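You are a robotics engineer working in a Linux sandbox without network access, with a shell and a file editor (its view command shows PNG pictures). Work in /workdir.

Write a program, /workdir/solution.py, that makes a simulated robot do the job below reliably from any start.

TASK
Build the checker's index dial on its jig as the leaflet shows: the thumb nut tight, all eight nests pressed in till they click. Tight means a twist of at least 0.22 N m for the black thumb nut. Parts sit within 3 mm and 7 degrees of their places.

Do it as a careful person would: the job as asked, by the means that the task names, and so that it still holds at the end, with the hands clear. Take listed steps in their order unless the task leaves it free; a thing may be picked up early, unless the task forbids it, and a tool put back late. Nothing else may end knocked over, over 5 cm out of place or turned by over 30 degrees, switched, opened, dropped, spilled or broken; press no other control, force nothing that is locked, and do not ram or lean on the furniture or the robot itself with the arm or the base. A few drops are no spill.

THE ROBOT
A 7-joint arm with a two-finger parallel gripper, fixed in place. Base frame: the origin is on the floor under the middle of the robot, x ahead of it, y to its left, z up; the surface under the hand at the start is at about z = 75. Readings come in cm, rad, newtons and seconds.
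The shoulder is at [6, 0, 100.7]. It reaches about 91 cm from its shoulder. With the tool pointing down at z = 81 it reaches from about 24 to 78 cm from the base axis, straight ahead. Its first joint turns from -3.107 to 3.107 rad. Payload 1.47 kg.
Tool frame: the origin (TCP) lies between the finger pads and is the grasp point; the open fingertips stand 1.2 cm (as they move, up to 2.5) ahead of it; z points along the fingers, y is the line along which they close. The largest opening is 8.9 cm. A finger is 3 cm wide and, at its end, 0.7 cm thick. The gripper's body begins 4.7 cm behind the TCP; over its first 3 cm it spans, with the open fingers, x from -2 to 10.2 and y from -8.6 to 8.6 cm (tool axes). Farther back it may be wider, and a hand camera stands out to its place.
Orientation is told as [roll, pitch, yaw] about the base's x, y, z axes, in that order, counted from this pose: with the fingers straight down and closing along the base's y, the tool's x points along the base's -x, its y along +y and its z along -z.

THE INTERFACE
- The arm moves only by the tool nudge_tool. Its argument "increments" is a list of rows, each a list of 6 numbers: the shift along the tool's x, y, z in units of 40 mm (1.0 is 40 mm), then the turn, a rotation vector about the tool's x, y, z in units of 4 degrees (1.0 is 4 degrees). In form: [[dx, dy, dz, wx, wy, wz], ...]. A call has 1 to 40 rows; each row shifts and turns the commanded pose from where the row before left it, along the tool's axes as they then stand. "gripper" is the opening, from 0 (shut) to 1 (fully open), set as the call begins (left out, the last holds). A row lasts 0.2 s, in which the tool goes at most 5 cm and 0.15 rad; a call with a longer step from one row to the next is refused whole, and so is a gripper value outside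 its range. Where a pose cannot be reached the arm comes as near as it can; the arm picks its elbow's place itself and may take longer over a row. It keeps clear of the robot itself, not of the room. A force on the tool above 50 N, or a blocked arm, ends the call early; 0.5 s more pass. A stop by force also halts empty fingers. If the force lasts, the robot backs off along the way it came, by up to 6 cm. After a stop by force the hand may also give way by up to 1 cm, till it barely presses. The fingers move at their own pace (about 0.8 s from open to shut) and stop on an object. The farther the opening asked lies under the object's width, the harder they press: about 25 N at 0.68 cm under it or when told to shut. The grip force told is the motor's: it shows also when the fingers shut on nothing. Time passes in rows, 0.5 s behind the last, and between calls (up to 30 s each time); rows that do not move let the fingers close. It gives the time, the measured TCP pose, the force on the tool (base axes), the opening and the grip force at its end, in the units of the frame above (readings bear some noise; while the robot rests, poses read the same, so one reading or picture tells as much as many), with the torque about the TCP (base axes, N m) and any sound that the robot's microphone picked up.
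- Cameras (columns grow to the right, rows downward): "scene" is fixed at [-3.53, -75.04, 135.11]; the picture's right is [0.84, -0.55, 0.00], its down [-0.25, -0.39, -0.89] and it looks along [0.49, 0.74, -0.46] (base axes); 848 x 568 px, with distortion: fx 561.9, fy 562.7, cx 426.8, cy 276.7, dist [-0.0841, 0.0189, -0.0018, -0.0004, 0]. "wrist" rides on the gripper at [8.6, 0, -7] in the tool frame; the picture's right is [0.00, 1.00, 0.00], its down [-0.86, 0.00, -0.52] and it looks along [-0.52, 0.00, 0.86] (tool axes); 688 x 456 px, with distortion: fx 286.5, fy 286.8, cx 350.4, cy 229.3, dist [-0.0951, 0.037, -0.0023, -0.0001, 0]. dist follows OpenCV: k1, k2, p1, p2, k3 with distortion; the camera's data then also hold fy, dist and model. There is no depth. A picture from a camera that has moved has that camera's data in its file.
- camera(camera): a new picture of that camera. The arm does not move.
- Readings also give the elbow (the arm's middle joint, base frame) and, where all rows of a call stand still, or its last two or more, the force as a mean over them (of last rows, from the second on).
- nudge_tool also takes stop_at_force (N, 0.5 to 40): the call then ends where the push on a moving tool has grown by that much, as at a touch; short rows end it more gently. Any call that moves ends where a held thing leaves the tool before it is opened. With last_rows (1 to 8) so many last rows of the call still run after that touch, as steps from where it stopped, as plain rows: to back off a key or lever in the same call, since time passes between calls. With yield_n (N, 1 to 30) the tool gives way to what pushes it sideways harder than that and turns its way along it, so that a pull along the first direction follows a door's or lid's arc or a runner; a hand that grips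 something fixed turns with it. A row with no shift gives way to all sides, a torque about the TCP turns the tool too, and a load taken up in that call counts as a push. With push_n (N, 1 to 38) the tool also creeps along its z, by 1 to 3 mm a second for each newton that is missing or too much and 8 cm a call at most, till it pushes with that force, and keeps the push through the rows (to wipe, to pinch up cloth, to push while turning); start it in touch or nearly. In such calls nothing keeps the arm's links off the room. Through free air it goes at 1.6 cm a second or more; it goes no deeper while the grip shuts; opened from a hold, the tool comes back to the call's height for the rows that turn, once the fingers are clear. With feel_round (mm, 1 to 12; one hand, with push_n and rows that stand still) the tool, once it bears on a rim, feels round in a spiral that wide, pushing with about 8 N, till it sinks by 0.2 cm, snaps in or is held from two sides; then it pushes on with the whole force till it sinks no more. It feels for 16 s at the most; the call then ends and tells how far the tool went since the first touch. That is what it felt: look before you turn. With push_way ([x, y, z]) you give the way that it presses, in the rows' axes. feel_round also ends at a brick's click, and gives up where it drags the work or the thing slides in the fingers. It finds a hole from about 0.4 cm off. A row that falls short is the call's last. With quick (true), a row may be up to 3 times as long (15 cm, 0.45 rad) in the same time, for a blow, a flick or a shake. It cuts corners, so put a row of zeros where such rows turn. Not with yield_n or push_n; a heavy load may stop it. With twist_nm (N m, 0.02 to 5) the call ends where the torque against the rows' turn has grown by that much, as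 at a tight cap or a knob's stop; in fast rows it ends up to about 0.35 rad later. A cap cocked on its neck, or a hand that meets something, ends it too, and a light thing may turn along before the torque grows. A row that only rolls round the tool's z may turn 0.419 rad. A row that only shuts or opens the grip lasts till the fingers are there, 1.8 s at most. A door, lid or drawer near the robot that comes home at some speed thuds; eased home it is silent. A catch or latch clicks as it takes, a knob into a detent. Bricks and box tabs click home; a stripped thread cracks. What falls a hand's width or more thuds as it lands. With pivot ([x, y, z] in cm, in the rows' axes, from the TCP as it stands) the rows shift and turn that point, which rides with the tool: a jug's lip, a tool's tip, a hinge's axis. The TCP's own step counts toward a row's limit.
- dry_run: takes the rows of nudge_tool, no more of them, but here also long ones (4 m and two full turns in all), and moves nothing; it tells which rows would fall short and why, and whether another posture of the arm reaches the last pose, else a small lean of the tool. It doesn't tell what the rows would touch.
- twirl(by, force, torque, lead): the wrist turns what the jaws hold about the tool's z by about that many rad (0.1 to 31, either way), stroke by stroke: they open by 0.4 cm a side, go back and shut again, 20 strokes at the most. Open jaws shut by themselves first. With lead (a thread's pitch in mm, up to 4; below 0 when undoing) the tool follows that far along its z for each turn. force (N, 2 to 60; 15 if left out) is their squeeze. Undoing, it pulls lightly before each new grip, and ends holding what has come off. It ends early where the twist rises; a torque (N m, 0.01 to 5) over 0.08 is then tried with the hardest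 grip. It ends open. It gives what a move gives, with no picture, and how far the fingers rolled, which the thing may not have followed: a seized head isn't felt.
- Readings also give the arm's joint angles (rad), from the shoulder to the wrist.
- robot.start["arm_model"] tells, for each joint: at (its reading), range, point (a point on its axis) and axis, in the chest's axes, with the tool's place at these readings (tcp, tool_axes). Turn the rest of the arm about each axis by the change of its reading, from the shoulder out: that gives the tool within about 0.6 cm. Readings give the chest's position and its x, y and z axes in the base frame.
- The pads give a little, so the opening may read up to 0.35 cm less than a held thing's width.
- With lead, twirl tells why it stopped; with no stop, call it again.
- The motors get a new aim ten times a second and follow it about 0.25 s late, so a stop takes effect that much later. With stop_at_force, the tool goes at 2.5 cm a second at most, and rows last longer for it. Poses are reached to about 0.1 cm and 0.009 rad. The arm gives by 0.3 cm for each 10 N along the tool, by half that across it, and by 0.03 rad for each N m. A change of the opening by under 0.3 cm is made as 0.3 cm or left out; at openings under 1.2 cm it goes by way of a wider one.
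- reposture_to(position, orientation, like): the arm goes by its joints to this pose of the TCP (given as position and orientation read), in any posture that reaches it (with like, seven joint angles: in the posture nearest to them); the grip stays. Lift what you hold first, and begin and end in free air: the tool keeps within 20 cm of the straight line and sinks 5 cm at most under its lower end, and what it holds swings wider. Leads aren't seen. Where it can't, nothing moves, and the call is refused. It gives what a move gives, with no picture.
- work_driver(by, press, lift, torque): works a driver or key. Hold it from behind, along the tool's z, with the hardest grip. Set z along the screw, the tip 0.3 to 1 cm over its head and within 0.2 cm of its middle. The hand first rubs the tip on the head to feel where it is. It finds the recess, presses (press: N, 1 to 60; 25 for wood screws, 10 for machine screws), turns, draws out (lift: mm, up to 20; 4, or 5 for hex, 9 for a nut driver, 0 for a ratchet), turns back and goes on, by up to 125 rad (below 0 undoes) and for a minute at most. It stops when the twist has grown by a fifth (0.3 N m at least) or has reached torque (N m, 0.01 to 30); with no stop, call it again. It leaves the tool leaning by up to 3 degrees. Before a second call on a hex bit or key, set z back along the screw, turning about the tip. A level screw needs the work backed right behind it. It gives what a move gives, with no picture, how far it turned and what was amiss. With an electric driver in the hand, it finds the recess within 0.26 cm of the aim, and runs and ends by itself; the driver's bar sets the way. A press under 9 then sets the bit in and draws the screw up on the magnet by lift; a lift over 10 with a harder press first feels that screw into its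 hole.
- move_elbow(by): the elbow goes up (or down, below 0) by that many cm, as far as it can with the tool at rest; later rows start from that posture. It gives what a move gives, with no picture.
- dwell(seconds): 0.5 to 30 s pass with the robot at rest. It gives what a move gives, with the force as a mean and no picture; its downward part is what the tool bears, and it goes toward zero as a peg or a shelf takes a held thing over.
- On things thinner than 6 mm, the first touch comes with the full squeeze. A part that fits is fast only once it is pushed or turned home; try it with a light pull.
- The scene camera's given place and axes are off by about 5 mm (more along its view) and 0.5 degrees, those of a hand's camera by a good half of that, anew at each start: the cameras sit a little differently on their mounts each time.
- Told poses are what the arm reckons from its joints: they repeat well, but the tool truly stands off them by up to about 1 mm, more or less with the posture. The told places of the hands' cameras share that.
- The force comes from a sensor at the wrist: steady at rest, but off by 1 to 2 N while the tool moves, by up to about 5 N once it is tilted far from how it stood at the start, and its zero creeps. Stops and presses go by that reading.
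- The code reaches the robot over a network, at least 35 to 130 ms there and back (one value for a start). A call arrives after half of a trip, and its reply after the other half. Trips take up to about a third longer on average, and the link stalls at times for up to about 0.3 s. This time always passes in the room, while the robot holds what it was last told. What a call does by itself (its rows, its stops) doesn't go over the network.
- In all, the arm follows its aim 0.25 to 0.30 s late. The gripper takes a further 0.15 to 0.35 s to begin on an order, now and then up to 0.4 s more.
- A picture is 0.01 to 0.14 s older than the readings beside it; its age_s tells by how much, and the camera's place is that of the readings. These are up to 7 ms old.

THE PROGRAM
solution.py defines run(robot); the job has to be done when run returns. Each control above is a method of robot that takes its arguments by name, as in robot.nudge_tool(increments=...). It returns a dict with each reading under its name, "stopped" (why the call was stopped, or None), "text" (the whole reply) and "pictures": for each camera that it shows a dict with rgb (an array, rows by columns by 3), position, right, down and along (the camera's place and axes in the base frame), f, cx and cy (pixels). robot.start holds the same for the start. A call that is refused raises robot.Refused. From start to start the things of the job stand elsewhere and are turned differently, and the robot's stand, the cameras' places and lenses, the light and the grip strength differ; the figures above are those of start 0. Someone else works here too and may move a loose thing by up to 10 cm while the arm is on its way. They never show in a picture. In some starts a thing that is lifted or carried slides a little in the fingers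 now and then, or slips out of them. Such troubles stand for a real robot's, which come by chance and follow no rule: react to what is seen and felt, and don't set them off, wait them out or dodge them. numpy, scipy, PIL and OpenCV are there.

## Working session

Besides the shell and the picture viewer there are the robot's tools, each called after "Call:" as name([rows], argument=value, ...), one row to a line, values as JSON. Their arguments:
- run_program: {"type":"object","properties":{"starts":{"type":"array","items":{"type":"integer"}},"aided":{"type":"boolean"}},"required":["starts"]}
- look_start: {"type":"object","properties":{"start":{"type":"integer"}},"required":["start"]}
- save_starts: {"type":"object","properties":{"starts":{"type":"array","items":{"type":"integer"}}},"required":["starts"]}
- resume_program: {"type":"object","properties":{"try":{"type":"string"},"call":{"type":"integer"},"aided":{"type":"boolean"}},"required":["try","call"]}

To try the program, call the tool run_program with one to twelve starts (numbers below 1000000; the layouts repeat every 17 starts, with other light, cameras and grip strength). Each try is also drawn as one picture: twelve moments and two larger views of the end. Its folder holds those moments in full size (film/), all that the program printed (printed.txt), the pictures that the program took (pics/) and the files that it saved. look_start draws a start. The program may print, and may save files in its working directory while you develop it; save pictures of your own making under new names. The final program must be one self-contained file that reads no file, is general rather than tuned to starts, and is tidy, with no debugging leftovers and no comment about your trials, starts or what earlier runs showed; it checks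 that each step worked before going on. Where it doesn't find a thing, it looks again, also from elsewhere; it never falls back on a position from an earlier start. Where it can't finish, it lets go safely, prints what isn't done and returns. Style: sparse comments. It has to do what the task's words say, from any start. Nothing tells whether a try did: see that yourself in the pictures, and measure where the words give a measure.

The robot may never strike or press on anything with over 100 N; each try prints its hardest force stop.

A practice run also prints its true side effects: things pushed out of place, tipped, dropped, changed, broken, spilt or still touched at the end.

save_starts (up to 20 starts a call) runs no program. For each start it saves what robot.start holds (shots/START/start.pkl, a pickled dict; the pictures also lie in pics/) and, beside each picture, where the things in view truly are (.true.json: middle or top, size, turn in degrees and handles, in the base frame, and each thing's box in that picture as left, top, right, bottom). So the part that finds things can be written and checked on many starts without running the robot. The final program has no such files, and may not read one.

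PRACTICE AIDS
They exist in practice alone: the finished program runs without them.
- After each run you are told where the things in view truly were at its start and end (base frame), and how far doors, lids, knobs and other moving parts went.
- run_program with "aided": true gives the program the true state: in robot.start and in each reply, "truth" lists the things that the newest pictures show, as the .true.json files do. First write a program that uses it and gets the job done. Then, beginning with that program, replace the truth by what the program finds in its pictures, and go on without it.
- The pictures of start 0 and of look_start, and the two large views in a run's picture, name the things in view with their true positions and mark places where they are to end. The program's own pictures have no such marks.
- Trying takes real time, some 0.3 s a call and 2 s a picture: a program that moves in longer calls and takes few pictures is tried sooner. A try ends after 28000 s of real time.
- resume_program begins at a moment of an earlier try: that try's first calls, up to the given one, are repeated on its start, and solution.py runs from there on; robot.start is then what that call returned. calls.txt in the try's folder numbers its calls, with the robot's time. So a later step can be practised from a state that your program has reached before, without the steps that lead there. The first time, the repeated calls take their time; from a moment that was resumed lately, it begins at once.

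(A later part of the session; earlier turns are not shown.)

```bash
cd /workdir; cat dev/src/a_geometry.py dev/src/b_things.py
```

```text
"""Builds the index dial on its jig. Lengths are in cm, angles in rad, poses are 4 x 4 in the base frame."""
from collections import deque
from copy import copy
from dataclasses import dataclass, replace
from functools import cached_property, lru_cache
from itertools import product

import cv2
import numpy as np
from scipy.optimize import least_squares
from scipy.sparse.csgraph import dijkstra
from scipy.spatial import KDTree
from scipy.spatial.transform import Rotation

BENCH = 75.0
SHOULDER = np.array([6.0, 0.0, 100.7])
FULL_OPENING = 8.9
UP = np.array([0.0, 0.0, 1.0])
FINGERS_DOWN = np.diag([-1.0, 1.0, -1.0])
rad = np.radians
inv = np.linalg.inv
norm = np.linalg.norm


class Trouble(Exception):
    """A step went wrong in a way that a new attempt may mend."""


class GiveUp(Exception):
    """The job cannot be finished."""


# ---------------------------------------------------------------- geometry

def wrap(angle, period=2 * np.pi):
    return (angle + period / 2) % period - period / 2


def unit(vectors):
    return vectors / (norm(vectors, axis=-1, keepdims=True) + 1e-12)


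def dot(a, b):
    return (a * b).sum(-1, keepdims=True)


def pose(x=0.0, y=0.0, z=0.0, yaw=0.0, pitch=0.0, roll=0.0):
    T = np.eye(4)
    T[:3, :3] = Rotation.from_euler('xyz', [roll, pitch, yaw]).as_matrix()
    T[:3, 3] = x, y, z
    return T


def yaw_of(T):
    return np.arctan2(T[1, 0], T[0, 0])


def tilt_of(T):
    return np.arccos(np.clip(T[2, 2], -1, 1))


def apply(T, points):
    return np.asarray(points, float) @ T[:3, :3].T + T[:3, 3]


def raised(T, height):
    return pose(z=height) @ T


def nudged(T, step, frame):
    """T shifted along the frame's axes and turned about them."""
    change = np.eye(4)
    change[:3, :3], change[:3, 3] = Rotation.from_rotvec(step[3:]).as_matrix(), step[:3]
    return frame @ change @ inv(frame) @ T


def distance(A, B):
    return norm(A[:3, 3] - B[:3, 3])


@dataclass
class Solid:
    """A box whose upright edges may be rounded, down to a cylinder."""
    T: np.ndarray
    half: np.ndarray
    radius: float = 0.0

    def at(self, T):
        return Solid(T @ self.T, self.half, self.radius)

    def grown(self, margin):
        return Solid(self.T, self.half + margin, self.radius + margin)

    def local(self, points):
        return (points - self.T[:3, 3]) @ self.T[:3, :3]

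    def gap(self, points):
        q = np.abs(self.local(points)) - self.half
        side = q[..., :2] + self.radius
        side = norm(np.maximum(side, 0), axis=-1) + np.minimum(side.max(-1), 0) - self.radius
        return np.hypot(np.maximum(side, 0), np.maximum(q[..., 2], 0)) + np.minimum(np.maximum(side, q[..., 2]), 0)

    def hides(self, eye, points):
        start = self.local(eye)
        way = self.local(points) - start + 1e-9
        a, b = (-self.half - start) / way, (self.half - start) / way
        enter, leave = np.minimum(a, b).max(-1), np.maximum(a, b).min(-1)
        enter, leave = np.maximum(enter, 0), np.minimum(leave, 1)
        if self.radius < self.half[:2].max():
            return enter < leave
        nearest = np.clip(-(way[..., :2] @ start[:2]) / (way[..., :2] ** 2).sum(-1), enter, leave)
        return (enter < leave) & (norm(start[:2] + nearest[..., None] * way[..., :2], axis=-1) < self.radius)

    def base(self):
        """The outline of its underside."""
        x, y, z = self.half
        rows = circle(x, -z, n=int(12 * x) + 12) if self.radius else rectangle(-x, x, -y, y, -z)
        return np.c_[apply(self.T, rows[:, :3]), rows[:, 3:6] @ self.T[:3, :3].T, rows[:, 6]]

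    def skin(self, spacing):
        axes = [np.linspace(-h, h, int(np.ceil(2 * h / spacing)) + 1) for h in self.half]
        grid = np.stack(np.meshgrid(*axes), -1).reshape(-1, 3)
        grid = grid[np.isclose(np.abs(grid), self.half).any(1)]
        core = np.clip(grid[:, :2], self.radius - self.half[:2], self.half[:2] - self.radius)
        rim = grid[:, :2] - core
        grid[:, :2] = core + rim * np.minimum(1, self.radius / (norm(rim, axis=1, keepdims=True) + 1e-9))
        return apply(self.T, grid)


def box(x0, x1, y0, y1, z0, z1, radius=0.0):
    low, high = np.array([x0, y0, z0], float), np.array([x1, y1, z1], float)
    return Solid(pose(*(low + high) / 2), np.abs(high - low) / 2, radius)


def cylinder(r, z0, z1, x=0.0, y=0.0):
    return box(x - r, x + r, y - r, y + r, z0, z1, r)


# An outline is an array of rows: a point, the level normal that points out of the part, and
# a flag for edges at the foot of a wall, which show only where the wall faces the camera.

def circle(r, z, x=0.0, y=0.0, n=36, hole=False, foot=False):
    a = (np.arange(n) + 0.5) * 2 * np.pi / n
    out = np.c_[np.cos(a), np.sin(a), np.zeros(n)]
    return np.c_[out * r + [x, y, z], -out if hole else out, np.full(n, foot)]


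def lines(corners, z, spacing=0.35, foot=False):
    """Edges from corner to corner, with the part on their left."""
    rows = []
    for a, b in zip(np.array(corners[:-1], float), np.array(corners[1:], float)):
        length = norm(b - a)
        way = (b - a) / length
        for t in np.linspace(0.15, length - 0.15, max(2, round(length / spacing))):
            rows.append([*(a + t * way), z, way[1], -way[0], 0, foot])
    return np.array(rows)


def rectangle(x0, x1, y0, y1, z, spacing=0.35, hole=False):
    corners = [(x0, y0), (x1, y0), (x1, y1), (x0, y1), (x0, y0)]
    return lines(corners[::-1] if hole else corners, z, spacing)


# ---------------------------------------------------------------- the things of the job

BRIGHT, RED, BLUE, NOT_GREEN = (0.6, 0.2, 0.2), (1.0, 0.0, 0.0), (0.0, -1.0, 1.0), (1.0, -1.0, 0.0)


@dataclass(eq=False)
class Kind:
    name: str
    outline: np.ndarray
    level: float                # height of the face that is searched for
    channel: tuple              # mix of colours in which that face stands out
    solids: tuple = ()
    period: float = 0.0         # turn after which it looks the same; 0 if round
    colour: str = ''
    width: float = 0.0          # across the grip
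    band: tuple = (0.0, 0.0)    # heights between which the fingers may hold it
    offsets: tuple = (0.0,)     # how far off the middle of the pads it may be held
    drop: float = 0.0           # height over its seat at which the hand can go no lower

    @property
    def top(self):
        return self.outline[self.outline[:, 6] == 0]

    @cached_property
    def rims(self):
        return np.vstack([self.top] + [solid.base() for solid in self.solids])

    @property
    def radius(self):
        return norm(self.outline[:, :2], axis=1).max()

    @property
    def middle(self):
        return self.level / 2 * UP

    def edges(self, eye):
        """Points and directions of the clear edges that show from an eye above, all in the thing's own frame."""
        facing = dot(unit(eye - self.outline[:, :3]), self.outline[:, 3:6])[:, 0] > 0.3
        rows = self.outline[facing | (self.outline[:, 6] == 0)]
        return rows[:, :3], np.cross(UP, rows[:, 3:6])

    def all_edges(self, eye):
        """The same for an eye on any side, with the flanks."""
        flanks = [side * s.radius * unit(np.cross(UP, eye)) + (s.T[2, 3] + z) * UP for s in self.solids if s.radius
                  for side in (-1, 1) for z in np.arange(0.15 - s.half[2], s.half[2] - 0.1, 0.2)]
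        points = np.vstack([self.rims[:, :3], *flanks])
        ways = np.vstack([np.cross(UP, self.rims[:, 3:6])] + [UP] * len(flanks))
        rays = points + np.array([0.2, 0.5, 1, 2, 3])[:, None, None] * unit(eye - points)
        shown = np.min([solid.gap(rays) for solid in self.solids], axis=(0, 1)) > -0.03
        return points[shown], ways[shown]


POST, DOWEL_CIRCLE, NEST_CIRCLE = 11.0, 1.9, 6.4
NEST_PLACES = [(NEST_CIRCLE * np.cos(a), NEST_CIRCLE * np.sin(a)) for a in rad(22.5 + 45 * np.arange(8))]
NUT_TORQUE, THREAD_LEAD = 0.3, 1.5     # N m, mm
BLADE = pose(yaw=rad(205))

JIG = Kind('jig', np.vstack([rectangle(-5.93, 13.45, -4.95, 4.95, 1.18, 0.6), circle(2.46, 2.0, n=48),
                             circle(1.16, 7.77, POST, n=24), rectangle(POST - 0.5, POST + 0.5, -0.5, 0.5, 10, 0.25),
                             circle(0.4, 9.5, n=12)]), 1.18, BRIGHT,
           (box(-6, 13.5, -5, 5, 0, 1.2), *[cylinder(0.45, 0, 1.6, x, y) for x in (-4.8, 12.3) for y in (-3.8, 3.8)],
            cylinder(2.5, 0, 2), box(-0.7, 0.7, -1, 1, 0, 5.2), cylinder(0.6, 0, 9.5),
            cylinder(1.2, 0, 7.8, POST), box(POST - 0.7, POST + 0.7, -0.7, 0.7, 0, 10)), 2 * np.pi)
LEAFLET = Kind('leaflet', lines([(-21, 1.5), (-21, 0), (21, 0), (21, 1.5)], 0.3, 0.5), 0.3, RED,
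               (box(-21.5, 21.5, 0, 1, 0, 30).at(pose(roll=rad(-27))), box(-21.5, 21.5, 0.2, 19.5, 0, 1),
                box(-21.5, 21.5, 9, 19.5, 0, 18)), 2 * np.pi)
MAST = Kind('mast', np.vstack([lines([(-8, 5.6), (-8, 0), (-6, 0)], 0.2), lines([(-6, 0), (6, 0)], 0.2),
                               lines([(6, 0), (8, 0), (8, 2)], 0.2)]), 0.2, RED,
            (box(-6, 6, -0.1, 6.1, 0, 16.5), box(-8, 8, 0, 6, 0, 0.7), cylinder(1.4, 0, 90, 0, 3)), 2 * np.pi)
BLOCK = Kind('dowel block', rectangle(-4.22, 4.22, -1.99, 1.99, 1.8), 1.8, RED,
             (box(-4.2, 4.2, -2, 2, 0, 1.8),), np.pi, 'warm')
TRAY = Kind('nest tray', rectangle(-12.3, 12.3, -7.35, 7.35, 1.2, 0.6), 1.2, BLUE,
            (box(-11, 11, -6.1, 6.1, 0, 0.3), *[box(-12.3, 12.3, 6.1 * s, 7.35 * s, 0, 1.4) for s in (-1, 1)],
             *[box(11 * s, 12.3 * s, -7.35, 7.35, 0, 1.4) for s in (-1, 1)]), np.pi, 'blue')

THRUST_RING = Kind('thrust ring', np.vstack([circle(2.69, 1, n=48), circle(1.27, 0.94, n=28, hole=True),
                                             circle(2.68, 0.1, foot=True)]), 1.0, RED,
                   (cylinder(2.7, 0, 1),), 0, 'warm', 5.4, (0.25, 1.0), drop=0.55)
HUB = Kind('hub', np.vstack([circle(2.8, 2.37, n=48), rectangle(-0.8, 0.8, -1.1, 1.1, 2.4, 0.25, hole=True),
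                             *[circle(0.5, 2.4, x, n=12, hole=True) for x in (-DOWEL_CIRCLE, DOWEL_CIRCLE)],
                             circle(2.79, 0.05, foot=True)]), 2.4, BRIGHT,
           (cylinder(2.8, 0, 2.4),), np.pi, 'pale', 5.6, (0.35, 2.4))
DOWEL = Kind('dowel', np.vstack([circle(0.29, 3.79, n=16), circle(0.4, 3.67, n=16, foot=True),
                                 circle(0.4, 0.1, n=40, foot=True)]), 3.8, BRIGHT,
             (cylinder(0.4, 0, 3.8),), 0, 'pale', 0.8, (1.65, 3.8), (0.75, -0.75), drop=1.0)
DIAL = Kind('dial', np.vstack([circle(8.5, 0.78, n=72), *[circle(1.0, 0.78, *p, n=14, hole=True) for p in NEST_PLACES],
                               circle(0.66, 2.16, n=16, hole=True),
                               *[circle(0.46, 2.16, x, n=16, hole=True) for x in (-DOWEL_CIRCLE, DOWEL_CIRCLE)]]),
            0.78, BRIGHT, (cylinder(8.5, 0, 0.8), cylinder(2.7, 0.8, 2.2)), np.pi, 'pale', 5.4, (1.0, 2.2))
CLAMP_RING = Kind('clamp ring', np.vstack([circle(2.29, 0.97, n=48), circle(0.73, 1, n=24, hole=True),
                                           circle(2.27, 0.03, foot=True)]), 1.0, BRIGHT,
                  (cylinder(2.3, 0, 1),), 0, 'pale', 4.6, (0.2, 1.0), (0.0, -1.0))
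NUT = Kind('thumb nut', np.vstack([circle(2.06, 2.2, n=48), circle(0.59, 2.2, n=16, hole=True),
                                   circle(2.08, 0.82, foot=True)]), 2.2, NOT_GREEN,
           (cylinder(2.1, 0.8, 2.2), cylinder(1.15, 0, 0.8)), 0, 'dark', 4.2, (0.5, 2.2))
NEST = Kind('nest', np.vstack([circle(1.3, 2), circle(0.49, 1.96, n=12, hole=True), circle(1.01, 0.28, n=24, foot=True)]),
            2.0, RED, (cylinder(1.3, 0.8, 2), cylinder(0.95, 0, 0.8)), 0, 'red', 2.6, (0.65, 2.0), drop=0.3)
BLADE_CORNERS = apply(BLADE, [(1.7, -0.25, 0), (7.4, -0.25, 0), (7.4, 0.25, 0), (1.7, 0.25, 0)])[:, :2]
GATE = Kind('gate', np.vstack([lines([(-1.3, -1.3), (1.3, -1.3), (1.3, 1.3), (-1.3, 1.3), (-1.3, -0.2)], 2, 0.25),
                               rectangle(-0.85, 0.85, -0.85, 0.85, 2, 0.3, hole=True), lines(BLADE_CORNERS, 2)]),
            2.0, RED, (box(-1.3, 1.3, -1.3, 1.3, 0, 2), box(1, 7.4, -0.25, 0.25, 0, 2).at(BLADE)),
            2 * np.pi, 'warm', 2.6, (0.4, 2.0), (0.0, 1.45, -1.45))
TWO_FACED = THRUST_RING, HUB, DOWEL, CLAMP_RING

CHECKER = box(-42, 3, 31, 70, 0, 46)
COLUMN = cylinder(7.5, 60, 112, *SHOULDER[:2])


@dataclass(eq=False)
class Thing:
    kind: Kind
    T: np.ndarray
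    stray: bool = False         # has fallen and does not stand as it did

    @property
    def middle(self):
        return apply(self.T, self.kind.middle)

    @property
    def lies(self):
        return tilt_of(self.T) > rad(40)

    def solids(self):
        return [solid.at(self.T) for solid in self.kind.solids]


def flipped(kind, T):
    return T @ pose(z=kind.level, roll=np.pi)


def fingertip(opening):
    """How far the fingertips stand ahead of the TCP."""
    return np.sqrt(5.5 ** 2 - (opening / 2 - 0.9) ** 2) - 2.96


@lru_cache(maxsize=None)
def hand_solids(opening):
    y, tip = opening / 2, fingertip(opening)
    solids = [box(-2.3, 2.3, -5, 5, -8, -4.7, 1.5), box(-3.4, 3.4, -5.5, 5.5, -13, -8, 2.5)]
    for side in (-1, 1):
        for half, thick, far, near in ((1.5, 0.8, 0, 2), (1.5, 1.3, 2, 4), (1.4, 3.2, 4, 6), (1.2, 4.2, 6, 9)):
            solids.append(box(-half, half, side * y, side * (y + thick), tip - near, tip - far))
    return solids


@lru_cache(maxsize=None)
def hand_points(opening, spacing):
    others = [box(-5.6, -2.5, -1.6, 1.6, -12.8, -8.3), box(7.2, 11, -1.8, 1.8, -9.3, -5.3), box(3, 7.2, -1, 1, -13, -9),
              cylinder(4.0, -20, -13), box(-1.3, 1.3, -5.8, 5.8, -18, -15.3), cylinder(4.6, -30, -20)]
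    return np.vstack([s.skin(spacing if min(s.half) < 0.7 else 2 * spacing) for s in hand_solids(opening) + others])
```

```bash
cd /workdir; cat dev/src/c_vision.py
```

```text
# ---------------------------------------------------------------- vision

class View:
    """A picture of the wrist camera, with the hand's pose when it was taken."""

    def __init__(self, picture, tool, opening):
        self.rgb = cv2.GaussianBlur(picture['rgb'].astype(np.float32), (0, 0), 0.7)
        self.focal = np.array([picture['f'], picture['fy']])
        self.centre = np.array([picture['cx'], picture['cy']])
        self.dist = picture['dist']
        self.told = pose(*picture['position'])
        axes = np.array([picture['right'], picture['down'], picture['along']], float).T
        self.told[:3, :3] = Rotation.from_matrix(axes).as_matrix()
        self.T = self.told
        self.tool = tool
        self.screens = [s.grown(0.06).at(tool) for s in hand_solids(round(opening, 1))]

    @cached_property
    def grain(self):
        """How clear an edge runs through each pixel, and its direction as a doubled angle."""
        dx, dy = (cv2.Sobel(self.rgb, -1, *order) / 8 for order in ((1, 0), (0, 1)))
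        xx, yy, xy = (cv2.GaussianBlur(square.sum(2), (0, 0), 0.8) for square in (dx * dx, dy * dy, dx * dy))
        return np.dstack([xx - yy, 2 * xy]) / (xx + yy + 1e-3)[..., None] * (1 - 6 / (np.sqrt(xx + yy) + 6))[..., None]

    def mount(self, error, offset=(0, 0, 0)):
        self.T = pose(*offset) @ nudged(self.told, error, self.told)

    def moved(self, tool):
        """The view that the camera would have from another pose of the hand."""
        other, change = copy(self), tool @ inv(self.tool)
        other.tool, other.T, other.screens = tool, change @ self.T, [s.at(change) for s in self.screens]
        return other

    def project(self, points):
        q = (points - self.T[:3, 3]) @ self.T[:3, :3]
        x, y = np.moveaxis(q[..., :2] / np.maximum(q[..., 2:], 0.5), -1, 0)
        k1, k2, p1, p2, k3 = self.dist
        r2 = x * x + y * y
        gain = 1 + r2 * (k1 + r2 * (k2 + r2 * k3))
        bent = [x * gain + 2 * p1 * x * y + p2 * (r2 + 2 * x * x), y * gain + p1 * (r2 + 2 * y * y) + 2 * p2 * x * y]
        return np.stack(bent, -1) * self.focal + self.centre

    def sees(self, points, screens=()):
        eye, pixels = self.T[:3, 3], self.project(points)
        shown = ((pixels > 5) & (pixels < np.array(self.rgb.shape[1::-1]) - 6)).all(-1)
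        shown &= (points - eye) @ self.T[:3, 2] > 0.5 * norm(points - eye, axis=-1)
        for solid in [*self.screens, *screens]:
            shown[shown] = ~solid.hides(eye, points[shown])
        return shown

    def sample(self, pixels):
        return cv2.remap(self.rgb, pixels.astype(np.float32), None, cv2.INTER_CUBIC)

    def match(self, kind, T, shifts, screens=()):
        """How much of the thing's outline runs along edges at each shift of its pose, and how long that outline is."""
        points, ways = kind.all_edges(apply(inv(T), self.T[:3, 3]))
        if not len(points):
            return np.zeros(len(shifts)), 0.0
        points, ahead = apply(T, points), apply(T, points + 0.01 * ways)
        along = (self.project(ahead) - self.project(points)) @ [1, 1j]
        weights = abs(along) / abs(along).max() * self.sees(points, screens)
        grain = cv2.remap(self.grain, self.project(points + shifts).astype(np.float32), None, cv2.INTER_LINEAR)
        return -(grain @ [1, -1j] * (along / abs(along)) ** 2).real @ weights, weights.sum()

    def trace(self, edges, T, reach, screens=()):
        """Looks across each visible point of the thing's outline for the strongest edge within reach pixels."""
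        points, ways = edges(apply(inv(T), self.T[:3, 3]))
        shown = self.sees(apply(T, points), screens)
        points, ways = points[shown], ways[shown]
        if not shown.any():
            return points, np.zeros((0, 2)), np.zeros((0, 2)), np.zeros(0, bool)
        pixels = self.project(apply(T, points))
        across = unit(self.project(apply(T, points + 0.01 * ways)) - pixels)[:, ::-1] * [1, -1]
        steps = np.arange(-reach - 1, reach + 1.01, 0.25)
        profile = self.sample(pixels[:, None] + across[:, None] * steps[:, None])
        slope, steps = norm(profile[:, 4:] - profile[:, :-4], axis=2), steps[3:-3]
        before, here, after = slope[:, :-2], slope[:, 1:-1], slope[:, 2:]
        peaks = np.where((here >= before) & (here > after), here, 0)
        best = np.arange(len(points)), np.argmax(np.sqrt(peaks) * np.exp(-0.5 * (steps / reach) ** 2), axis=1)
        bend = np.minimum(before[best] - 2 * here[best] + after[best], -1e-6)
        shift = steps[best[1]] + 0.25 * np.clip(0.5 * (before[best] - after[best]) / bend, -1, 1)
        floor = np.maximum(4.0, 0.04 * profile.mean((1, 2)))
        return points, pixels + across * shift[:, None], across, peaks[best] > floor


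def misfit(views, found, T):
    return [((v.project(apply(T, points)) - at) * across).sum(1)[good]
            for v, (points, at, across, good) in zip(views, found)]


def fit(views, kind, guess, spread, reaches=(5, 3, 2), screens=(), frame=None, start=np.zeros(6), edges=None):
    """Fits the outline to the edges. Gives the pose and the share of its visible points that lie on an edge.

    spread tells how far the pose may be expected to stray from the guess, along and about the frame's axes."""
    frame = pose(*guess[:3, 3]) if frame is None else frame
    spread = np.array(spread, float)
    free = np.eye(6)[:, spread > 0] * spread[spread > 0]
    x = start[spread > 0] / spread[spread > 0]
    for reach in reaches:
        found = [v.trace(edges or kind.edges, nudged(guess, free @ x, frame), reach, screens) for v in views]

        def residuals(x):
            return np.concatenate(misfit(views, found, nudged(guess, free @ x, frame)) + [0.5 * x])
        x = least_squares(residuals, x, loss='cauchy', f_scale=max(0.5, reach / 4), max_nfev=12).x
    T = nudged(guess, free @ x, frame)
    visible = sum(len(f[0]) for f in found)
    close = sum((np.abs(r) < 1).sum() for r in misfit(views, found, T))
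    return T, close / max(visible, 0.3 * len(kind.outline))


def calibrate(views, jig):
    """Finds the camera's mounting error together with the jig's pose, from views of it from several sides."""
    views = [v for v in views if v.sees(apply(jig, JIG.outline[:, :3])).mean() > 0.5]
    spread = np.array([0.5, 0.5, 0.8, 0.008, 0.008, 0.008, 1, 1, 0.1])
    # The told camera places are tied to the told TCP by a lever and a small constant offset.
    lever = np.vstack([np.c_[v.told[:3, :3], np.eye(3)[:, :2]] for v in views])
    apart = np.concatenate([v.tool[:3, 3] - v.told[:3, 3] for v in views])
    offset = np.r_[np.linalg.lstsq(lever, apart, rcond=None)[0][3:], 0]

    def settle(x):
        for v in views:
            v.mount(x[:6] * spread[:6], offset)
        return pose(*x[6:8], 0) @ jig @ pose(yaw=x[8] * spread[8])
    x = np.zeros(9)
    for reach in (14, 10, 7, 4, 3, 2, 2):
        T = settle(x)
        found = [v.trace(JIG.edges, T, reach) for v in views]
        x = least_squares(lambda x: np.concatenate(misfit(views, found, settle(x)) + [0.5 * x]),
                          x, loss='cauchy', f_scale=max(0.4, reach / 4), max_nfev=15).x
    T = settle(x)
    shares = [(np.abs(r) < 1).sum() / max(len(f[0]), 1) for r, f in zip(misfit(views, found, T), found)]
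    return (x[:6] * spread[:6], offset), T, np.median(shares)


def plane_grid(frame, area, z, cell):
    x, y = np.meshgrid(np.arange(area[0], area[1], cell), np.arange(area[2], area[3], cell))
    return apply(frame, np.stack([x, y, np.full_like(x, z)], -1))


def grounded(points, solids):
    """The points moved up or down to the top of whatever is there, unless that hangs over them."""
    flat, height = points * [1, 1, 0], np.full(points.shape[:-1], BENCH)
    for solid in solids:
        middle, half = solid.T[2, 3], solid.half[2]
        over = (solid.gap(flat + middle * UP) < 0) & (middle - half < points[..., 2] + 1)
        height = np.maximum(height, over * (middle + half))
    return flat + height[..., None] * UP


def search(views, kind, frame, area, screens=(), yaws=None, count=4, cell=0.2):
    """Matches the kind's outline all over an area of the frame's plane. Gives the best (score, pose) pairs."""
    grid = plane_grid(frame, area, kind.level, cell)
    slopes, weights = np.zeros(grid.shape[:2] + (2,), np.float32), np.full(grid.shape[:2], 1e-9, np.float32)
    for v in views:
        flat = cv2.GaussianBlur(v.sample(v.project(grid)) @ np.float32(kind.channel), (0, 0), 0.8)
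        slope = np.dstack([cv2.Sobel(flat, -1, 1, 0), cv2.Sobel(flat, -1, 0, 1)]) / 8
        weight = v.sees(grid, screens) * (30 / norm(grid - v.T[:3, 3], axis=-1)) ** 4
        slopes += slope / (norm(slope, axis=2, keepdims=True) + 3) * weight[..., None]
        weights += weight
    slopes /= weights[..., None]
    outline = kind.top[np.abs(kind.top[:, 2] - kind.level) < 1]
    half = int(norm(outline[:, :2], axis=1).max() / cell) + 1
    if yaws is None:
        yaws = np.arange(0, max(kind.period, 1e-3), min(rad(10), 2.5 / half))
    best, best_yaw = np.zeros_like(weights), np.zeros_like(weights)
    for yaw in yaws:
        turn = pose(yaw=yaw)[:2, :2]
        column, row = (np.round(outline[:, :2] @ turn.T / cell).astype(int) + half).T
        kernel = np.zeros((2 * half + 1, 2 * half + 1, 2), np.float32)
        np.add.at(kernel, (row, column), -outline[:, 3:5] @ turn.T / len(outline))
        score = sum(cv2.filter2D(slopes[..., k], -1, kernel[..., k], borderType=cv2.BORDER_CONSTANT) for k in (0, 1))
        best_yaw[score > best] = yaw
        best = np.maximum(best, score)
    hits = []
    for _ in range(count):
        _, score, _, (column, row) = cv2.minMaxLoc(best)
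        hits.append((score, pose(*grid[row, column, :2], frame[2, 3], yaw_of(frame) + best_yaw[row, column])))
        cv2.circle(best, (column, row), int(1.8 / cell), 0, -1)
    return hits


def face_colour(views, kind, T, screens=()):
    rim = kind.top[np.abs(kind.top[:, 2] - kind.level) < 0.1]
    points = apply(T, rim[:, :3] - 0.25 * rim[:, 3:6])
    samples = [v.sample(v.project(points)[None])[0][v.sees(points, screens)] for v in views]
    return np.median(np.vstack(samples + [np.zeros((1, 3))]), axis=0)


def dial_by_its_dowel_holes(views, T):
    """The nest holes repeat every 45 degrees; the dark dowel holes tell those turns apart."""
    turns = [T @ pose(yaw=yaw) for yaw in rad([0, 45, 90, 135])]
    holes = np.array([apply(turn, [(-DOWEL_CIRCLE, 0, 2.1), (DOWEL_CIRCLE, 0, 2.1)]) for turn in turns])
    light = sum(v.sample(v.project(holes)).sum((1, 2)) for v in views if v.sees(holes).all())
    return turns[np.argmin(light)]


def pose_in_hand(view, kind, believed):
    """The held part's pose and the fit's share. It may have slid down or turned between the fingers."""
    pads = tool_pose([*apply(believed, np.mean(kind.band) * UP), state_of(view.tool)[3], 0, 0])
    yaw = 0.01 * bool(kind.period)
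    best = fit([view], kind, believed, (0.04, 0.06, 0.005, 0, 0.003, yaw), (6, 4, 3, 2), frame=pads)
    if best[1] > 0.7 and distance(best[0], believed) < 0.2:
        return best
    merit = best[1] - 0.5 * distance(best[0], believed)
    for z, pitch in product((0, -0.4, 0.4, 0.8, 1.2), (0, -0.2, 0.2)):
        T, share = fit([view], kind, believed, (0.02, 0.05, 0.5, 0.005, 0.05, yaw), (7, 4, 3, 2), frame=pads,
                       start=np.array([0, 0, z, 0, pitch, 0]))
        change = inv(pads) @ T @ inv(believed) @ pads
        doubt = 0.5 * abs(change[0, 3]) + 0.05 * abs(change[2, 3]) + 0.3 * tilt_of(change)
        if share - doubt > merit:
            best, merit = (T, share), share - doubt
    return best


def has_colour(rgb, colour):
    red, green, blue = np.moveaxis(rgb, -1, 0)
    grey = (red < 1.4 * blue) & (red > 0.72 * green)
    return {'red': red > 1.5 * green, 'warm': (red > 1.25 * blue) & (red > 0.9 * green), 'blue': blue > 1.15 * green,
            'pale': grey & (green > 70), 'dark': grey & (green < 125)}[colour]


def coloured(views, kind, points, solids):
    """Which points of a grid have the kind's colour in the pictures that show them, two at least."""
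    matches = np.array([has_colour(v.sample(v.project(points)), kind.colour) for v in views])
    likely = matches.sum(0) > 1
    shown = np.array([v.sees(points[likely], solids) for v in views])
    likely[likely] = (matches[:, likely] & shown).sum(0) > np.maximum(0.7 * shown.sum(0), 1)
    return likely


def patches(points, reach):
    """The middles of the clusters among the points."""
    middles = []
    while len(points):
        counts = KDTree(points).query_ball_point(points, reach, return_length=True)
        if counts.max() < 3:
            break
        middles.append(points[norm(points - points[np.argmax(counts)], axis=1) < reach].mean(0))
        points = points[norm(points - middles[-1], axis=1) > reach + 0.7]
    return middles


def attitudes(kind):
    """Turns about the part's middle that point its axis every way it may come to rest."""
    steepest = 45 if kind is DIAL else 90 if kind in TWO_FACED else 180
    return [pose(yaw=heading, pitch=tilt) @ pose(*-kind.middle, yaw=spin)
            for tilt in rad(np.arange(0, steepest + 1, 15))
            for heading in np.linspace(0, 2 * np.pi, round(24 * np.sin(tilt)) or 1, endpoint=False)
            for spin in rad(np.arange(0, {GATE: 360, DIAL: 45}.get(kind, 1), 15))]


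def nearest_views(views, target, solids):
    return sorted((v for v in views if v.sees(target[None], solids)[0]), key=lambda v: norm(v.T[:3, 3] - target))[:4]


def search_tumbled(views, kind, centre, solids):
    """Matches the part in every attitude, resting on the solids all round the centre. Gives the best poses."""
    views, span = nearest_views(views, centre, solids), kind.radius + 5.5
    ground = grounded(plane_grid(pose(*centre), (-span, span, -span, span), 2, 0.1), solids)
    spots = plane_grid(pose(*centre), (-3, 3, -3, 3), 0, 0.2).reshape(-1, 1, 3)
    hits = []
    for turn in attitudes(kind) if views else ():
        rims = apply(turn, kind.rims[:, :3])
        column, row, _ = np.moveaxis(np.rint((spots + rims - ground[0, 0]) / 0.1).astype(int), -1, 0)
        spots[:, 0, 2] = (ground[row, column, 2] - rims[:, 2]).max(1)
        matches = [v.match(kind, pose(*centre) @ turn, spots - centre) for v in views]
        scores = sum(found - 0.2 * length for found, length in matches)
        hits.append((scores.max(), pose(*spots[np.argmax(scores), 0]) @ turn))
    return [T for _, T in sorted(hits, key=lambda hit: -hit[0])[:6]]


def agreement(views, kind, T, solids):
    """How well the edges in the pictures bear out the part at that pose."""
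    found, length = sum((np.hstack(v.match(kind, T, np.zeros((1, 1, 3)), solids)) for v in views), np.zeros(2))
    return found / (length + 30)


def fit_tumbled(views, kind, guesses, solids):
    """Fits a part that may lie in any way. Gives how well the pictures bear out the best pose, and that pose."""
    def refine(T):
        middle = apply(T, kind.middle)
        T, _ = fit(views, kind, T, (0.3, 0.3, 0.15, 0.15, 0.15, 0.15), (4, 3, 2), solids, pose(*middle),
                   edges=kind.all_edges)
        rims = apply(T, kind.rims[:, :3])
        sunk = (grounded(rims, solids) - rims)[:, 2].max()
        if kind is DOWEL and abs(sunk) < 0.45:
            T = raised(T, sunk)
        return agreement(views, kind, T, solids), T
    views = nearest_views(views, apply(guesses[0], kind.middle + UP), solids) if guesses else []
    if len(views) < 2:
        return 0.0, None
    _, T = max(map(refine, guesses), key=lambda hit: hit[0])
    spins = rad(np.arange(0, 180, 15) if kind in (HUB, DIAL) else [0])
    merit, T = max((refine(T @ pose(yaw=spin)) for spin in spins), key=lambda hit: hit[0])
    body = Thing(kind, T).solids()
    face = np.vstack([solid.grown(-0.2).skin(0.4) for solid in body]) + 0.15 * UP
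    face = face[np.min([solid.gap(face + 0.3 * UP) for solid in body], axis=0) > 0]
    return merit * (coloured(views, kind, face[None], []).mean() > 0.4), T
```

```bash
cd /workdir; cat dev/src/d_arm.py dev/src/e_planning.py
```

```text
# ---------------------------------------------------------------- the arm

# A state of the hand is [x, y, z, yaw, lean, roll], with the yaw unwrapped as the wrist joint allows.

def tool_pose(states):
    states = np.asarray(states, float)
    T = np.zeros(states.shape[:-1] + (4, 4))
    T[..., :3, :3] = Rotation.from_euler('ZYX', states[..., 3:]).as_matrix() @ FINGERS_DOWN
    T[..., :3, 3], T[..., 3, 3] = states[..., :3], 1
    return T


def azimuth(points):
    return np.arctan2(points[..., 1] - SHOULDER[1], points[..., 0] - SHOULDER[0])


def state_of(T):
    T = np.asarray(T)
    turn, side = T[..., :3, :3] @ FINGERS_DOWN, azimuth(T[..., :3, 3])
    yaw = side + (np.arctan2(turn[..., 1, 0], turn[..., 0, 0]) - side) % (2 * np.pi)
    lean, roll = -np.arcsin(np.clip(turn[..., 2, 0], -1, 1)), np.arctan2(turn[..., 2, 1], turn[..., 2, 2])
    return np.concatenate([T[..., :3, 3], np.stack([yaw, lean, roll], -1)], -1)


def near_robot(side, turn, radius, height):
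    return np.r_[SHOULDER[:2] + radius * np.array([np.cos(side), np.sin(side)]), BENCH + height, side + turn, 0, 0]


def above(state, height):
    return state + [0, 0, height, 0, 0, 0]


def effort(a, b):
    return np.hypot(norm((a - b)[..., :3], axis=-1) / 20, norm((a - b)[..., 3:], axis=-1) / 0.7)


class Arm:
    """Keeps the measured state of the hand, and its aim, from which the robot counts each step."""

    def __init__(self, robot):
        self.robot = robot
        self.model = robot.start['arm_model']
        self.mounting = np.zeros(6), np.zeros(3)
        self.sounds = ''
        self.note(robot.start)
        self.aim = self.state.copy()
        self.view = View(robot.start['pictures']['wrist'], self.tool, self.gap)

    def note(self, reply):
        position, (roll, lean, yaw) = np.array(reply['position']), reply['orientation']
        wrist = azimuth(position) + np.pi - reply['joint angles'][6]
        self.state = np.r_[position, wrist + wrap(yaw - wrist), lean, roll]
        self.tool = tool_pose(self.state)
        self.gap = reply['finger_gap']
        self.sounds += str(reply.get('heard') or '')
        self.reply = reply

    def call(self, control, **arguments):
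        self.note(getattr(self.robot, control)(**arguments))

    def picture(self):
        self.view = View(self.robot.camera(camera='wrist')['pictures']['wrist'], self.tool, self.gap)
        self.view.mount(*self.mounting)
        return self.view

    def grip(self, opening):
        self.call('nudge_tool', increments=[[0] * 6], gripper=float(np.clip(opening / FULL_OPENING, 0, 1)))

    def move(self, goal, step=4.5, **options):
        """Goes straight to the goal. False if it was stopped or fell short."""
        way = goal - self.aim
        count = int(max(norm(way[:3]) / step, norm(way[3:]) / 0.14)) + 1
        states = np.linspace(self.aim, goal, count + 1)
        for first in range(0, count, 40):
            leg = states[first:first + 41]
            T = tool_pose(leg)
            steps = inv(T[:-1]) @ T[1:]
            rows = np.c_[steps[:, :3, 3] / 4, Rotation.from_matrix(steps[:, :3, :3]).as_rotvec() / rad(4)]
            self.call('nudge_tool', increments=rows.tolist(), **options)
            short = self.state - leg[-1]
            if self.reply['stopped'] or norm(short[:3]) > 0.8 or norm(short[3:]) > 0.06:
                on_line = "row's line" in (self.reply['stopped'] or '')
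                along = (self.state - leg[0])[:3] @ way[:3] / (way[:3] @ way[:3] + 1e-9)
                self.aim = leg[0] + along * way if on_line else self.state.copy()
                return False
            self.aim = leg[-1] + 0.4 * short
        return True

    def press(self, push, **options):
        down = (-UP @ self.tool[:3, :3]).tolist()
        self.call('nudge_tool', increments=[[0] * 6] * (3 if options else 15), push_n=push, push_way=down, **options)
        self.aim = self.state.copy()

    def screw(self, angle, push):
        self.call('nudge_tool', increments=[[0, 0, 0, 0, 0, 2]] * round(angle / rad(8)), push_n=push)
        self.aim = self.state.copy()

    def twirl(self, angle, torque):
        self.call('twirl', by=angle, force=15, torque=torque, lead=np.sign(angle) * THREAD_LEAD)
        self.aim = self.state.copy()

    def glide(self, goal, step=4.5):
        """A long move in stages, between which the drifting elbow is brought back."""
        self.straighten()
        for state in np.linspace(self.aim, goal, int(effort(self.aim, goal)) + 2)[1:]:
            if not self.move(state, step):
                return False
            self.straighten()
        return True

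    def straighten(self):
        """Brings the elbow into the arm's upright plane, in steps so small that the tool hardly stirs."""
        for _ in range(5):
            joints = np.array(self.reply['joint angles'])
            if abs(joints[2]) < 0.2:
                return
            third, marks = joints[2] - np.clip(joints[2], -0.35, 0.35), self.tool_marks(joints)
            like = least_squares(lambda q: np.r_[self.tool_marks(q) - marks, 20 * (q[2] - third)], joints).x
            try:
                self.call('reposture_to', position=self.aim[:3].tolist(), like=like.tolist(),
                          orientation=wrap(self.aim[:2:-1]).tolist())
            except self.robot.Refused:
                return

    def tool_marks(self, joints):
        """Where three points that ride with the tool are at these joint angles."""
        model = self.model
        marks = model['tcp'] + 15 * np.array(model['tool_axes'])
        for point, axis, turn in list(zip(model['point'], model['axis'], joints - model['at']))[::-1]:
            marks = Rotation.from_rotvec(turn * np.array(axis)).apply(marks - point) + point
        return marks.ravel()


# ---------------------------------------------------------------- planning

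FAR, MARGIN, HOVER, PLAY = 4.0, 1.5, 7.0, 1.2


def arm_shape(T):
    """The elbow, the wrist, and the directions of the forearm and of the link on from the wrist, for tool poses."""
    along = T[..., :3, 2]
    flange = T[..., :3, 3] - 24.7 * along
    forearm = (flange - SHOULDER) * [1, 1, 0]
    for _ in range(3):
        link = unit(forearm - along * dot(forearm, along))
        wrist = flange - 7.6 * link
        stretch, out = norm(wrist - SHOULDER, axis=-1, keepdims=True), unit(wrist - SHOULDER)
        up = unit(UP - out * out[..., 2:])
        ahead = np.clip((stretch ** 2 + 29.8 ** 2 - 35.1 ** 2) / (2 * stretch), -29.8, 29.8)
        rise = np.sqrt(29.8 ** 2 - ahead ** 2)
        slope = np.arctan2(rise, stretch - ahead) + 0.222
        elbow, forearm = SHOULDER + ahead * out + rise * up, np.cos(slope) * out - np.sin(slope) * up
    return elbow, wrist, forearm, link


def reachable(states):
    T = tool_pose(states)
    _, wrist, forearm, link = arm_shape(T)
    stretch = norm(wrist - SHOULDER, axis=-1)
    bend = dot(forearm, T[..., :3, 2])[..., 0]
    bent = (bend < np.cos(rad(20))) & (bend > np.cos(rad(135)))
    unwound = (dot(link, T[..., :3, 0])[..., 0] > np.cos(rad(167))) & (abs(states[..., 3] - azimuth(wrist) - np.pi) < 3)
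    return (stretch > 12.5) & (stretch < 62.8) & bent & unwound & (T[..., 2, 2] < -np.cos(rad(62)))


def gaps(states, points, solids):
    """The gap from each solid to the forearm and to points that ride with the tool, in each state."""
    T = tool_pose(states)
    cloud = points @ T[:, :3, :3].transpose(0, 2, 1) + T[:, None, :3, 3]
    forearm = np.linspace(*arm_shape(T)[:2], 8, axis=1)
    low, high = cloud.min(1), cloud.max(1)
    out = np.full((len(states), len(solids)), FAR)
    for k, solid in enumerate(solids):
        centre, extent = solid.T[:3, 3], np.abs(solid.T[:3, :3]) @ solid.half + FAR
        near = ((low < centre + extent) & (high > centre - extent)).all(1)
        if near.any():
            out[near, k] = solid.gap(cloud[near][:, (cloud[near, :, 2] < centre[2] + extent[2]).any(0)]).min(1)
        if solid is not COLUMN and centre[2] + extent[2] > forearm[..., 2].min() - 9.5:
            out[:, k] = np.minimum(out[:, k], solid.gap(forearm).min(1) - 9.5)
    return np.minimum(out, FAR)


def waypoints(end, other):
    """Places that may lead from one end of a way towards the other: up, sideways and in towards the robot."""
    turns = [end[3] - azimuth(end), other[3] - azimuth(other)]
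    radius = norm((end[:3] - SHOULDER)[:2])
    nodes = [above(end, lift) for lift in (5, 12)]
    nodes += [end + [9 * np.cos(a), 9 * np.sin(a), 2, 0, 0, 0] for a in azimuth(end) + rad([90, 135, 180, 225, 270])]
    sides = azimuth(end), (azimuth(end) + azimuth(other)) / 2
    return nodes + [near_robot(*node) for node in product(sides, turns, (radius, (radius + 32) / 2, 32), (19, 33))]


def route(start, goal, trail, points, solids):
    """The cheapest chain of straight moves from start to goal that keeps clear of the solids, or None."""
    def room(states):
        return gaps(states, points, solids).min(1)

    def free(i, j):
        states = np.linspace(nodes[i], nodes[j], int(14 * effort(nodes[i], nodes[j])) + 2)
        margin = min(rooms[i] - 0.2, rooms[j] - 0.2, MARGIN)
        return reachable(states[1:-1]).all() and room(states[::4]).min() > margin and room(states).min() > margin

    nodes = np.array(waypoints(start, goal) + waypoints(goal, start) + list(trail))
    nodes = np.vstack([start, goal, nodes[reachable(nodes) & (room(nodes) > MARGIN + 0.5)]])
    rooms = room(nodes)
    cost, known = effort(nodes[:, None], nodes[None]) + 0.6, set()
    for _ in range(600):
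        total, before = dijkstra(cost, indices=0, return_predecessors=True)
        if np.isinf(total[1]):
            return None
        chain = [1]
        while chain[0]:
            chain.insert(0, before[chain[0]])
        for i, j in zip(chain, chain[1:]):
            if (i, j) not in known and not free(i, j):
                cost[i, j] = cost[j, i] = np.inf
                break
            known.add((i, j))
        else:
            return nodes[chain[1:]]


def span(kind, grasp):
    """The part's width between the fingers."""
    return kind.level if abs(grasp[2, 1]) > 0.7 else kind.width


def upright_grasps(kind, leans):
    """(cost, tool pose on the part) with the fingertips as low on it as they may be."""
    for lean, offset in product(leans, kind.offsets):
        height = kind.band[0] + 1.5 * abs(np.sin(lean)) + offset * np.sin(lean)
        if height < kind.band[1] - 0.35:
            T = tool_pose([0, 0, height, 0, lean, 0]) @ pose(-offset, 0, -fingertip(kind.width))
            yield 14 * abs(lean) + abs(offset), T


def lying_grasps(thing):
    """(cost, tool pose on the part) for a part that has fallen over, with the fingers closing level across it."""
    kind = thing.kind
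    spin = np.arctan2(thing.T[2, 1], thing.T[2, 0])
    across = (thing.T @ pose(yaw=spin - wrap(spin, np.pi / 2) * (kind is GATE)))[:3, 1]
    along = unit(np.cross(across, UP))
    floor = apply(thing.T, kind.rims[:, :3])[:, 2].min()
    heights = [np.mean(kind.band) + 0.3 * np.ptp(kind.band) * thing.T[2, 2]]
    if kind is DOWEL:
        heights = kind.level - 0.35, kind.level / 2, 0.35
    for height, lean, offset, depth in product(heights, rad([0, -30, 30, 40, 50]), (-1.3, -0.7, 0, 0.7, 1.3),
                                               (0.2, 0.5, 0.9)):
        level = pose(*apply(thing.T, height * UP))
        level[:3, :3] = np.c_[along, across, np.cross(along, across)]
        if level[2, 3] - 1.5 * abs(np.sin(lean)) - offset * np.sin(lean) - depth * np.cos(lean) > floor + 0.08:
            for yaw in (0, np.pi):
                T = level @ tool_pose([0, 0, 0, yaw, lean, 0]) @ pose(-offset, 0, depth - fingertip(kind.width))
                yield 4 * (1 - min(depth, 1.5 - abs(offset))), inv(thing.T) @ T


def end_grasps(thing):
    """The same with the fingers on its two ends, which leaves room where it lies against something."""
    axis, depth = thing.T[:3, 2], min(thing.kind.radius - 0.12, 0.9)
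    for yaw, offset in product(np.arctan2(axis[1], axis[0]) + rad([90, 270]), (0, -1.3, 1.3)):
        T = tool_pose([*thing.middle, yaw, 0, 0]) @ pose(-offset, 0, depth - fingertip(thing.kind.level))
        yield 6 + abs(offset), inv(thing.T) @ T


def awkwardness(tools, opening, solids):
    """A cost for standing at each tool pose: high near solids and the wrist's limit, endless if impossible."""
    tools, states, points = np.asarray(tools), state_of(tools), hand_points(opening, 0.8)
    cost, possible = np.full(len(states), np.inf), reachable(states) & reachable(above(states, HOVER))
    heights = tools[possible, 2, :3] @ points.T + states[possible, 2:3] - BENCH
    possible[possible] = (heights > np.where(points[:, 2] < -3, 1.0, 0.03)).all(1)
    if possible.any():
        gap, good = gaps(states[possible], points, solids), states[possible]
        strain = 0.3 * ((good[:, 3] - azimuth(good)) / np.pi - 1) ** 6 + 2 * good[:, 4] ** 2 + 8 * np.abs(good[:, 5])
        cost[possible] = np.where(gap.min(1) > 0.05, 6 * np.exp(-gap / 0.4).sum(1) + strain, np.inf)
    return cost, states


def awkward_to_take(thing, tools, width, solids):
    """The same for taking the thing, with the fingers open round it and shut on it."""
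    cost, states = awkwardness(tools, width + PLAY, solids + thing.solids())
    if np.isfinite(cost).any():
        cost = np.maximum(cost, awkwardness(tools, width, solids)[0])
    return cost, states


def choose_grasp(thing, place, solids, grasps):
    """The best way to take the thing and set it at the place: (cost, tool state on it, its pose at the place)."""
    kind = thing.kind
    yaws = np.arange(0, 2 * np.pi, np.pi / 2 if kind is GATE else rad(15))
    turned = np.array([pose(yaw=yaw) for yaw in yaws])
    pairs = np.abs(wrap(yaws[:, None] - yaws, kind.period or 1e-6)) < 1e-3
    lowest, best = raised(place, kind.drop * (tilt_of(place) < 0.1)), (np.inf, None, None)
    for base, grasp in grasps:
        if base > best[0]:
            continue
        width = span(kind, grasp)
        taking, from_states = awkward_to_take(thing, thing.T @ turned @ grasp, width, solids)
        if np.isinf(taking).all():
            continue
        setting, to_states = awkwardness(lowest @ turned @ grasp, width + PLAY, solids)
        cost = base + taking[:, None] + setting + 0.1 * np.abs(from_states[:, None, 3] - to_states[:, 3])
        i, j = np.unravel_index(np.argmin(np.where(pairs, cost, np.inf)), cost.shape)
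        if pairs[i, j] and cost[i, j] < best[0]:
            best = cost[i, j], from_states[i], place @ pose(yaw=yaws[j] - yaws[i])
    return best


def choose_turn(thing, spots, solids):
    """The best way to set a fallen part more upright on a spot: (tool state on it, its new pose), or None."""
    kind, opening, ways = thing.kind, thing.kind.width + PLAY, []
    turned = np.array([pose(yaw=yaw) for yaw in np.arange(0, 2 * np.pi, np.pi / 2 if kind is GATE else rad(15))])
    for base, grasp in lying_grasps(thing):
        taking, states = awkward_to_take(thing, thing.T @ turned @ grasp, kind.width, solids)
        grasp = turned[np.argmin(taking)] @ grasp
        for lean in rad(np.arange(-30, 51, 10)):
            tool = tool_pose([0, 0, 0, 0, lean, 0])
            foot = apply(tool @ inv(grasp), kind.rims[:, :3])[:, 2].min()
            fall = max(foot - apply(tool, hand_points(opening, 0.8))[:, 2].min() + 0.1, 0)
            tilt = tilt_of(tool @ inv(grasp))
            if tilt < tilt_of(thing.T) - rad(25):
                cost = base + taking.min() + 12 * max(tilt, rad(10)) + 6 * fall
                ways.append((cost, states[np.argmin(taking)], grasp, lean, BENCH - foot + fall))
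    for cost, state, grasp, lean, height in sorted(ways, key=lambda way: way[0])[:40]:
        tools = tool_pose([[*spot[:2], height, yaw, lean, 0] for spot in spots for yaw in rad(np.arange(0, 360, 30))])
        setting, _ = awkwardness(tools, opening, solids)
        if cost + setting.min() < np.inf:
            return state, tools[np.argmin(setting + 0.005 * np.arange(len(tools)))] @ inv(grasp)
    return None
```

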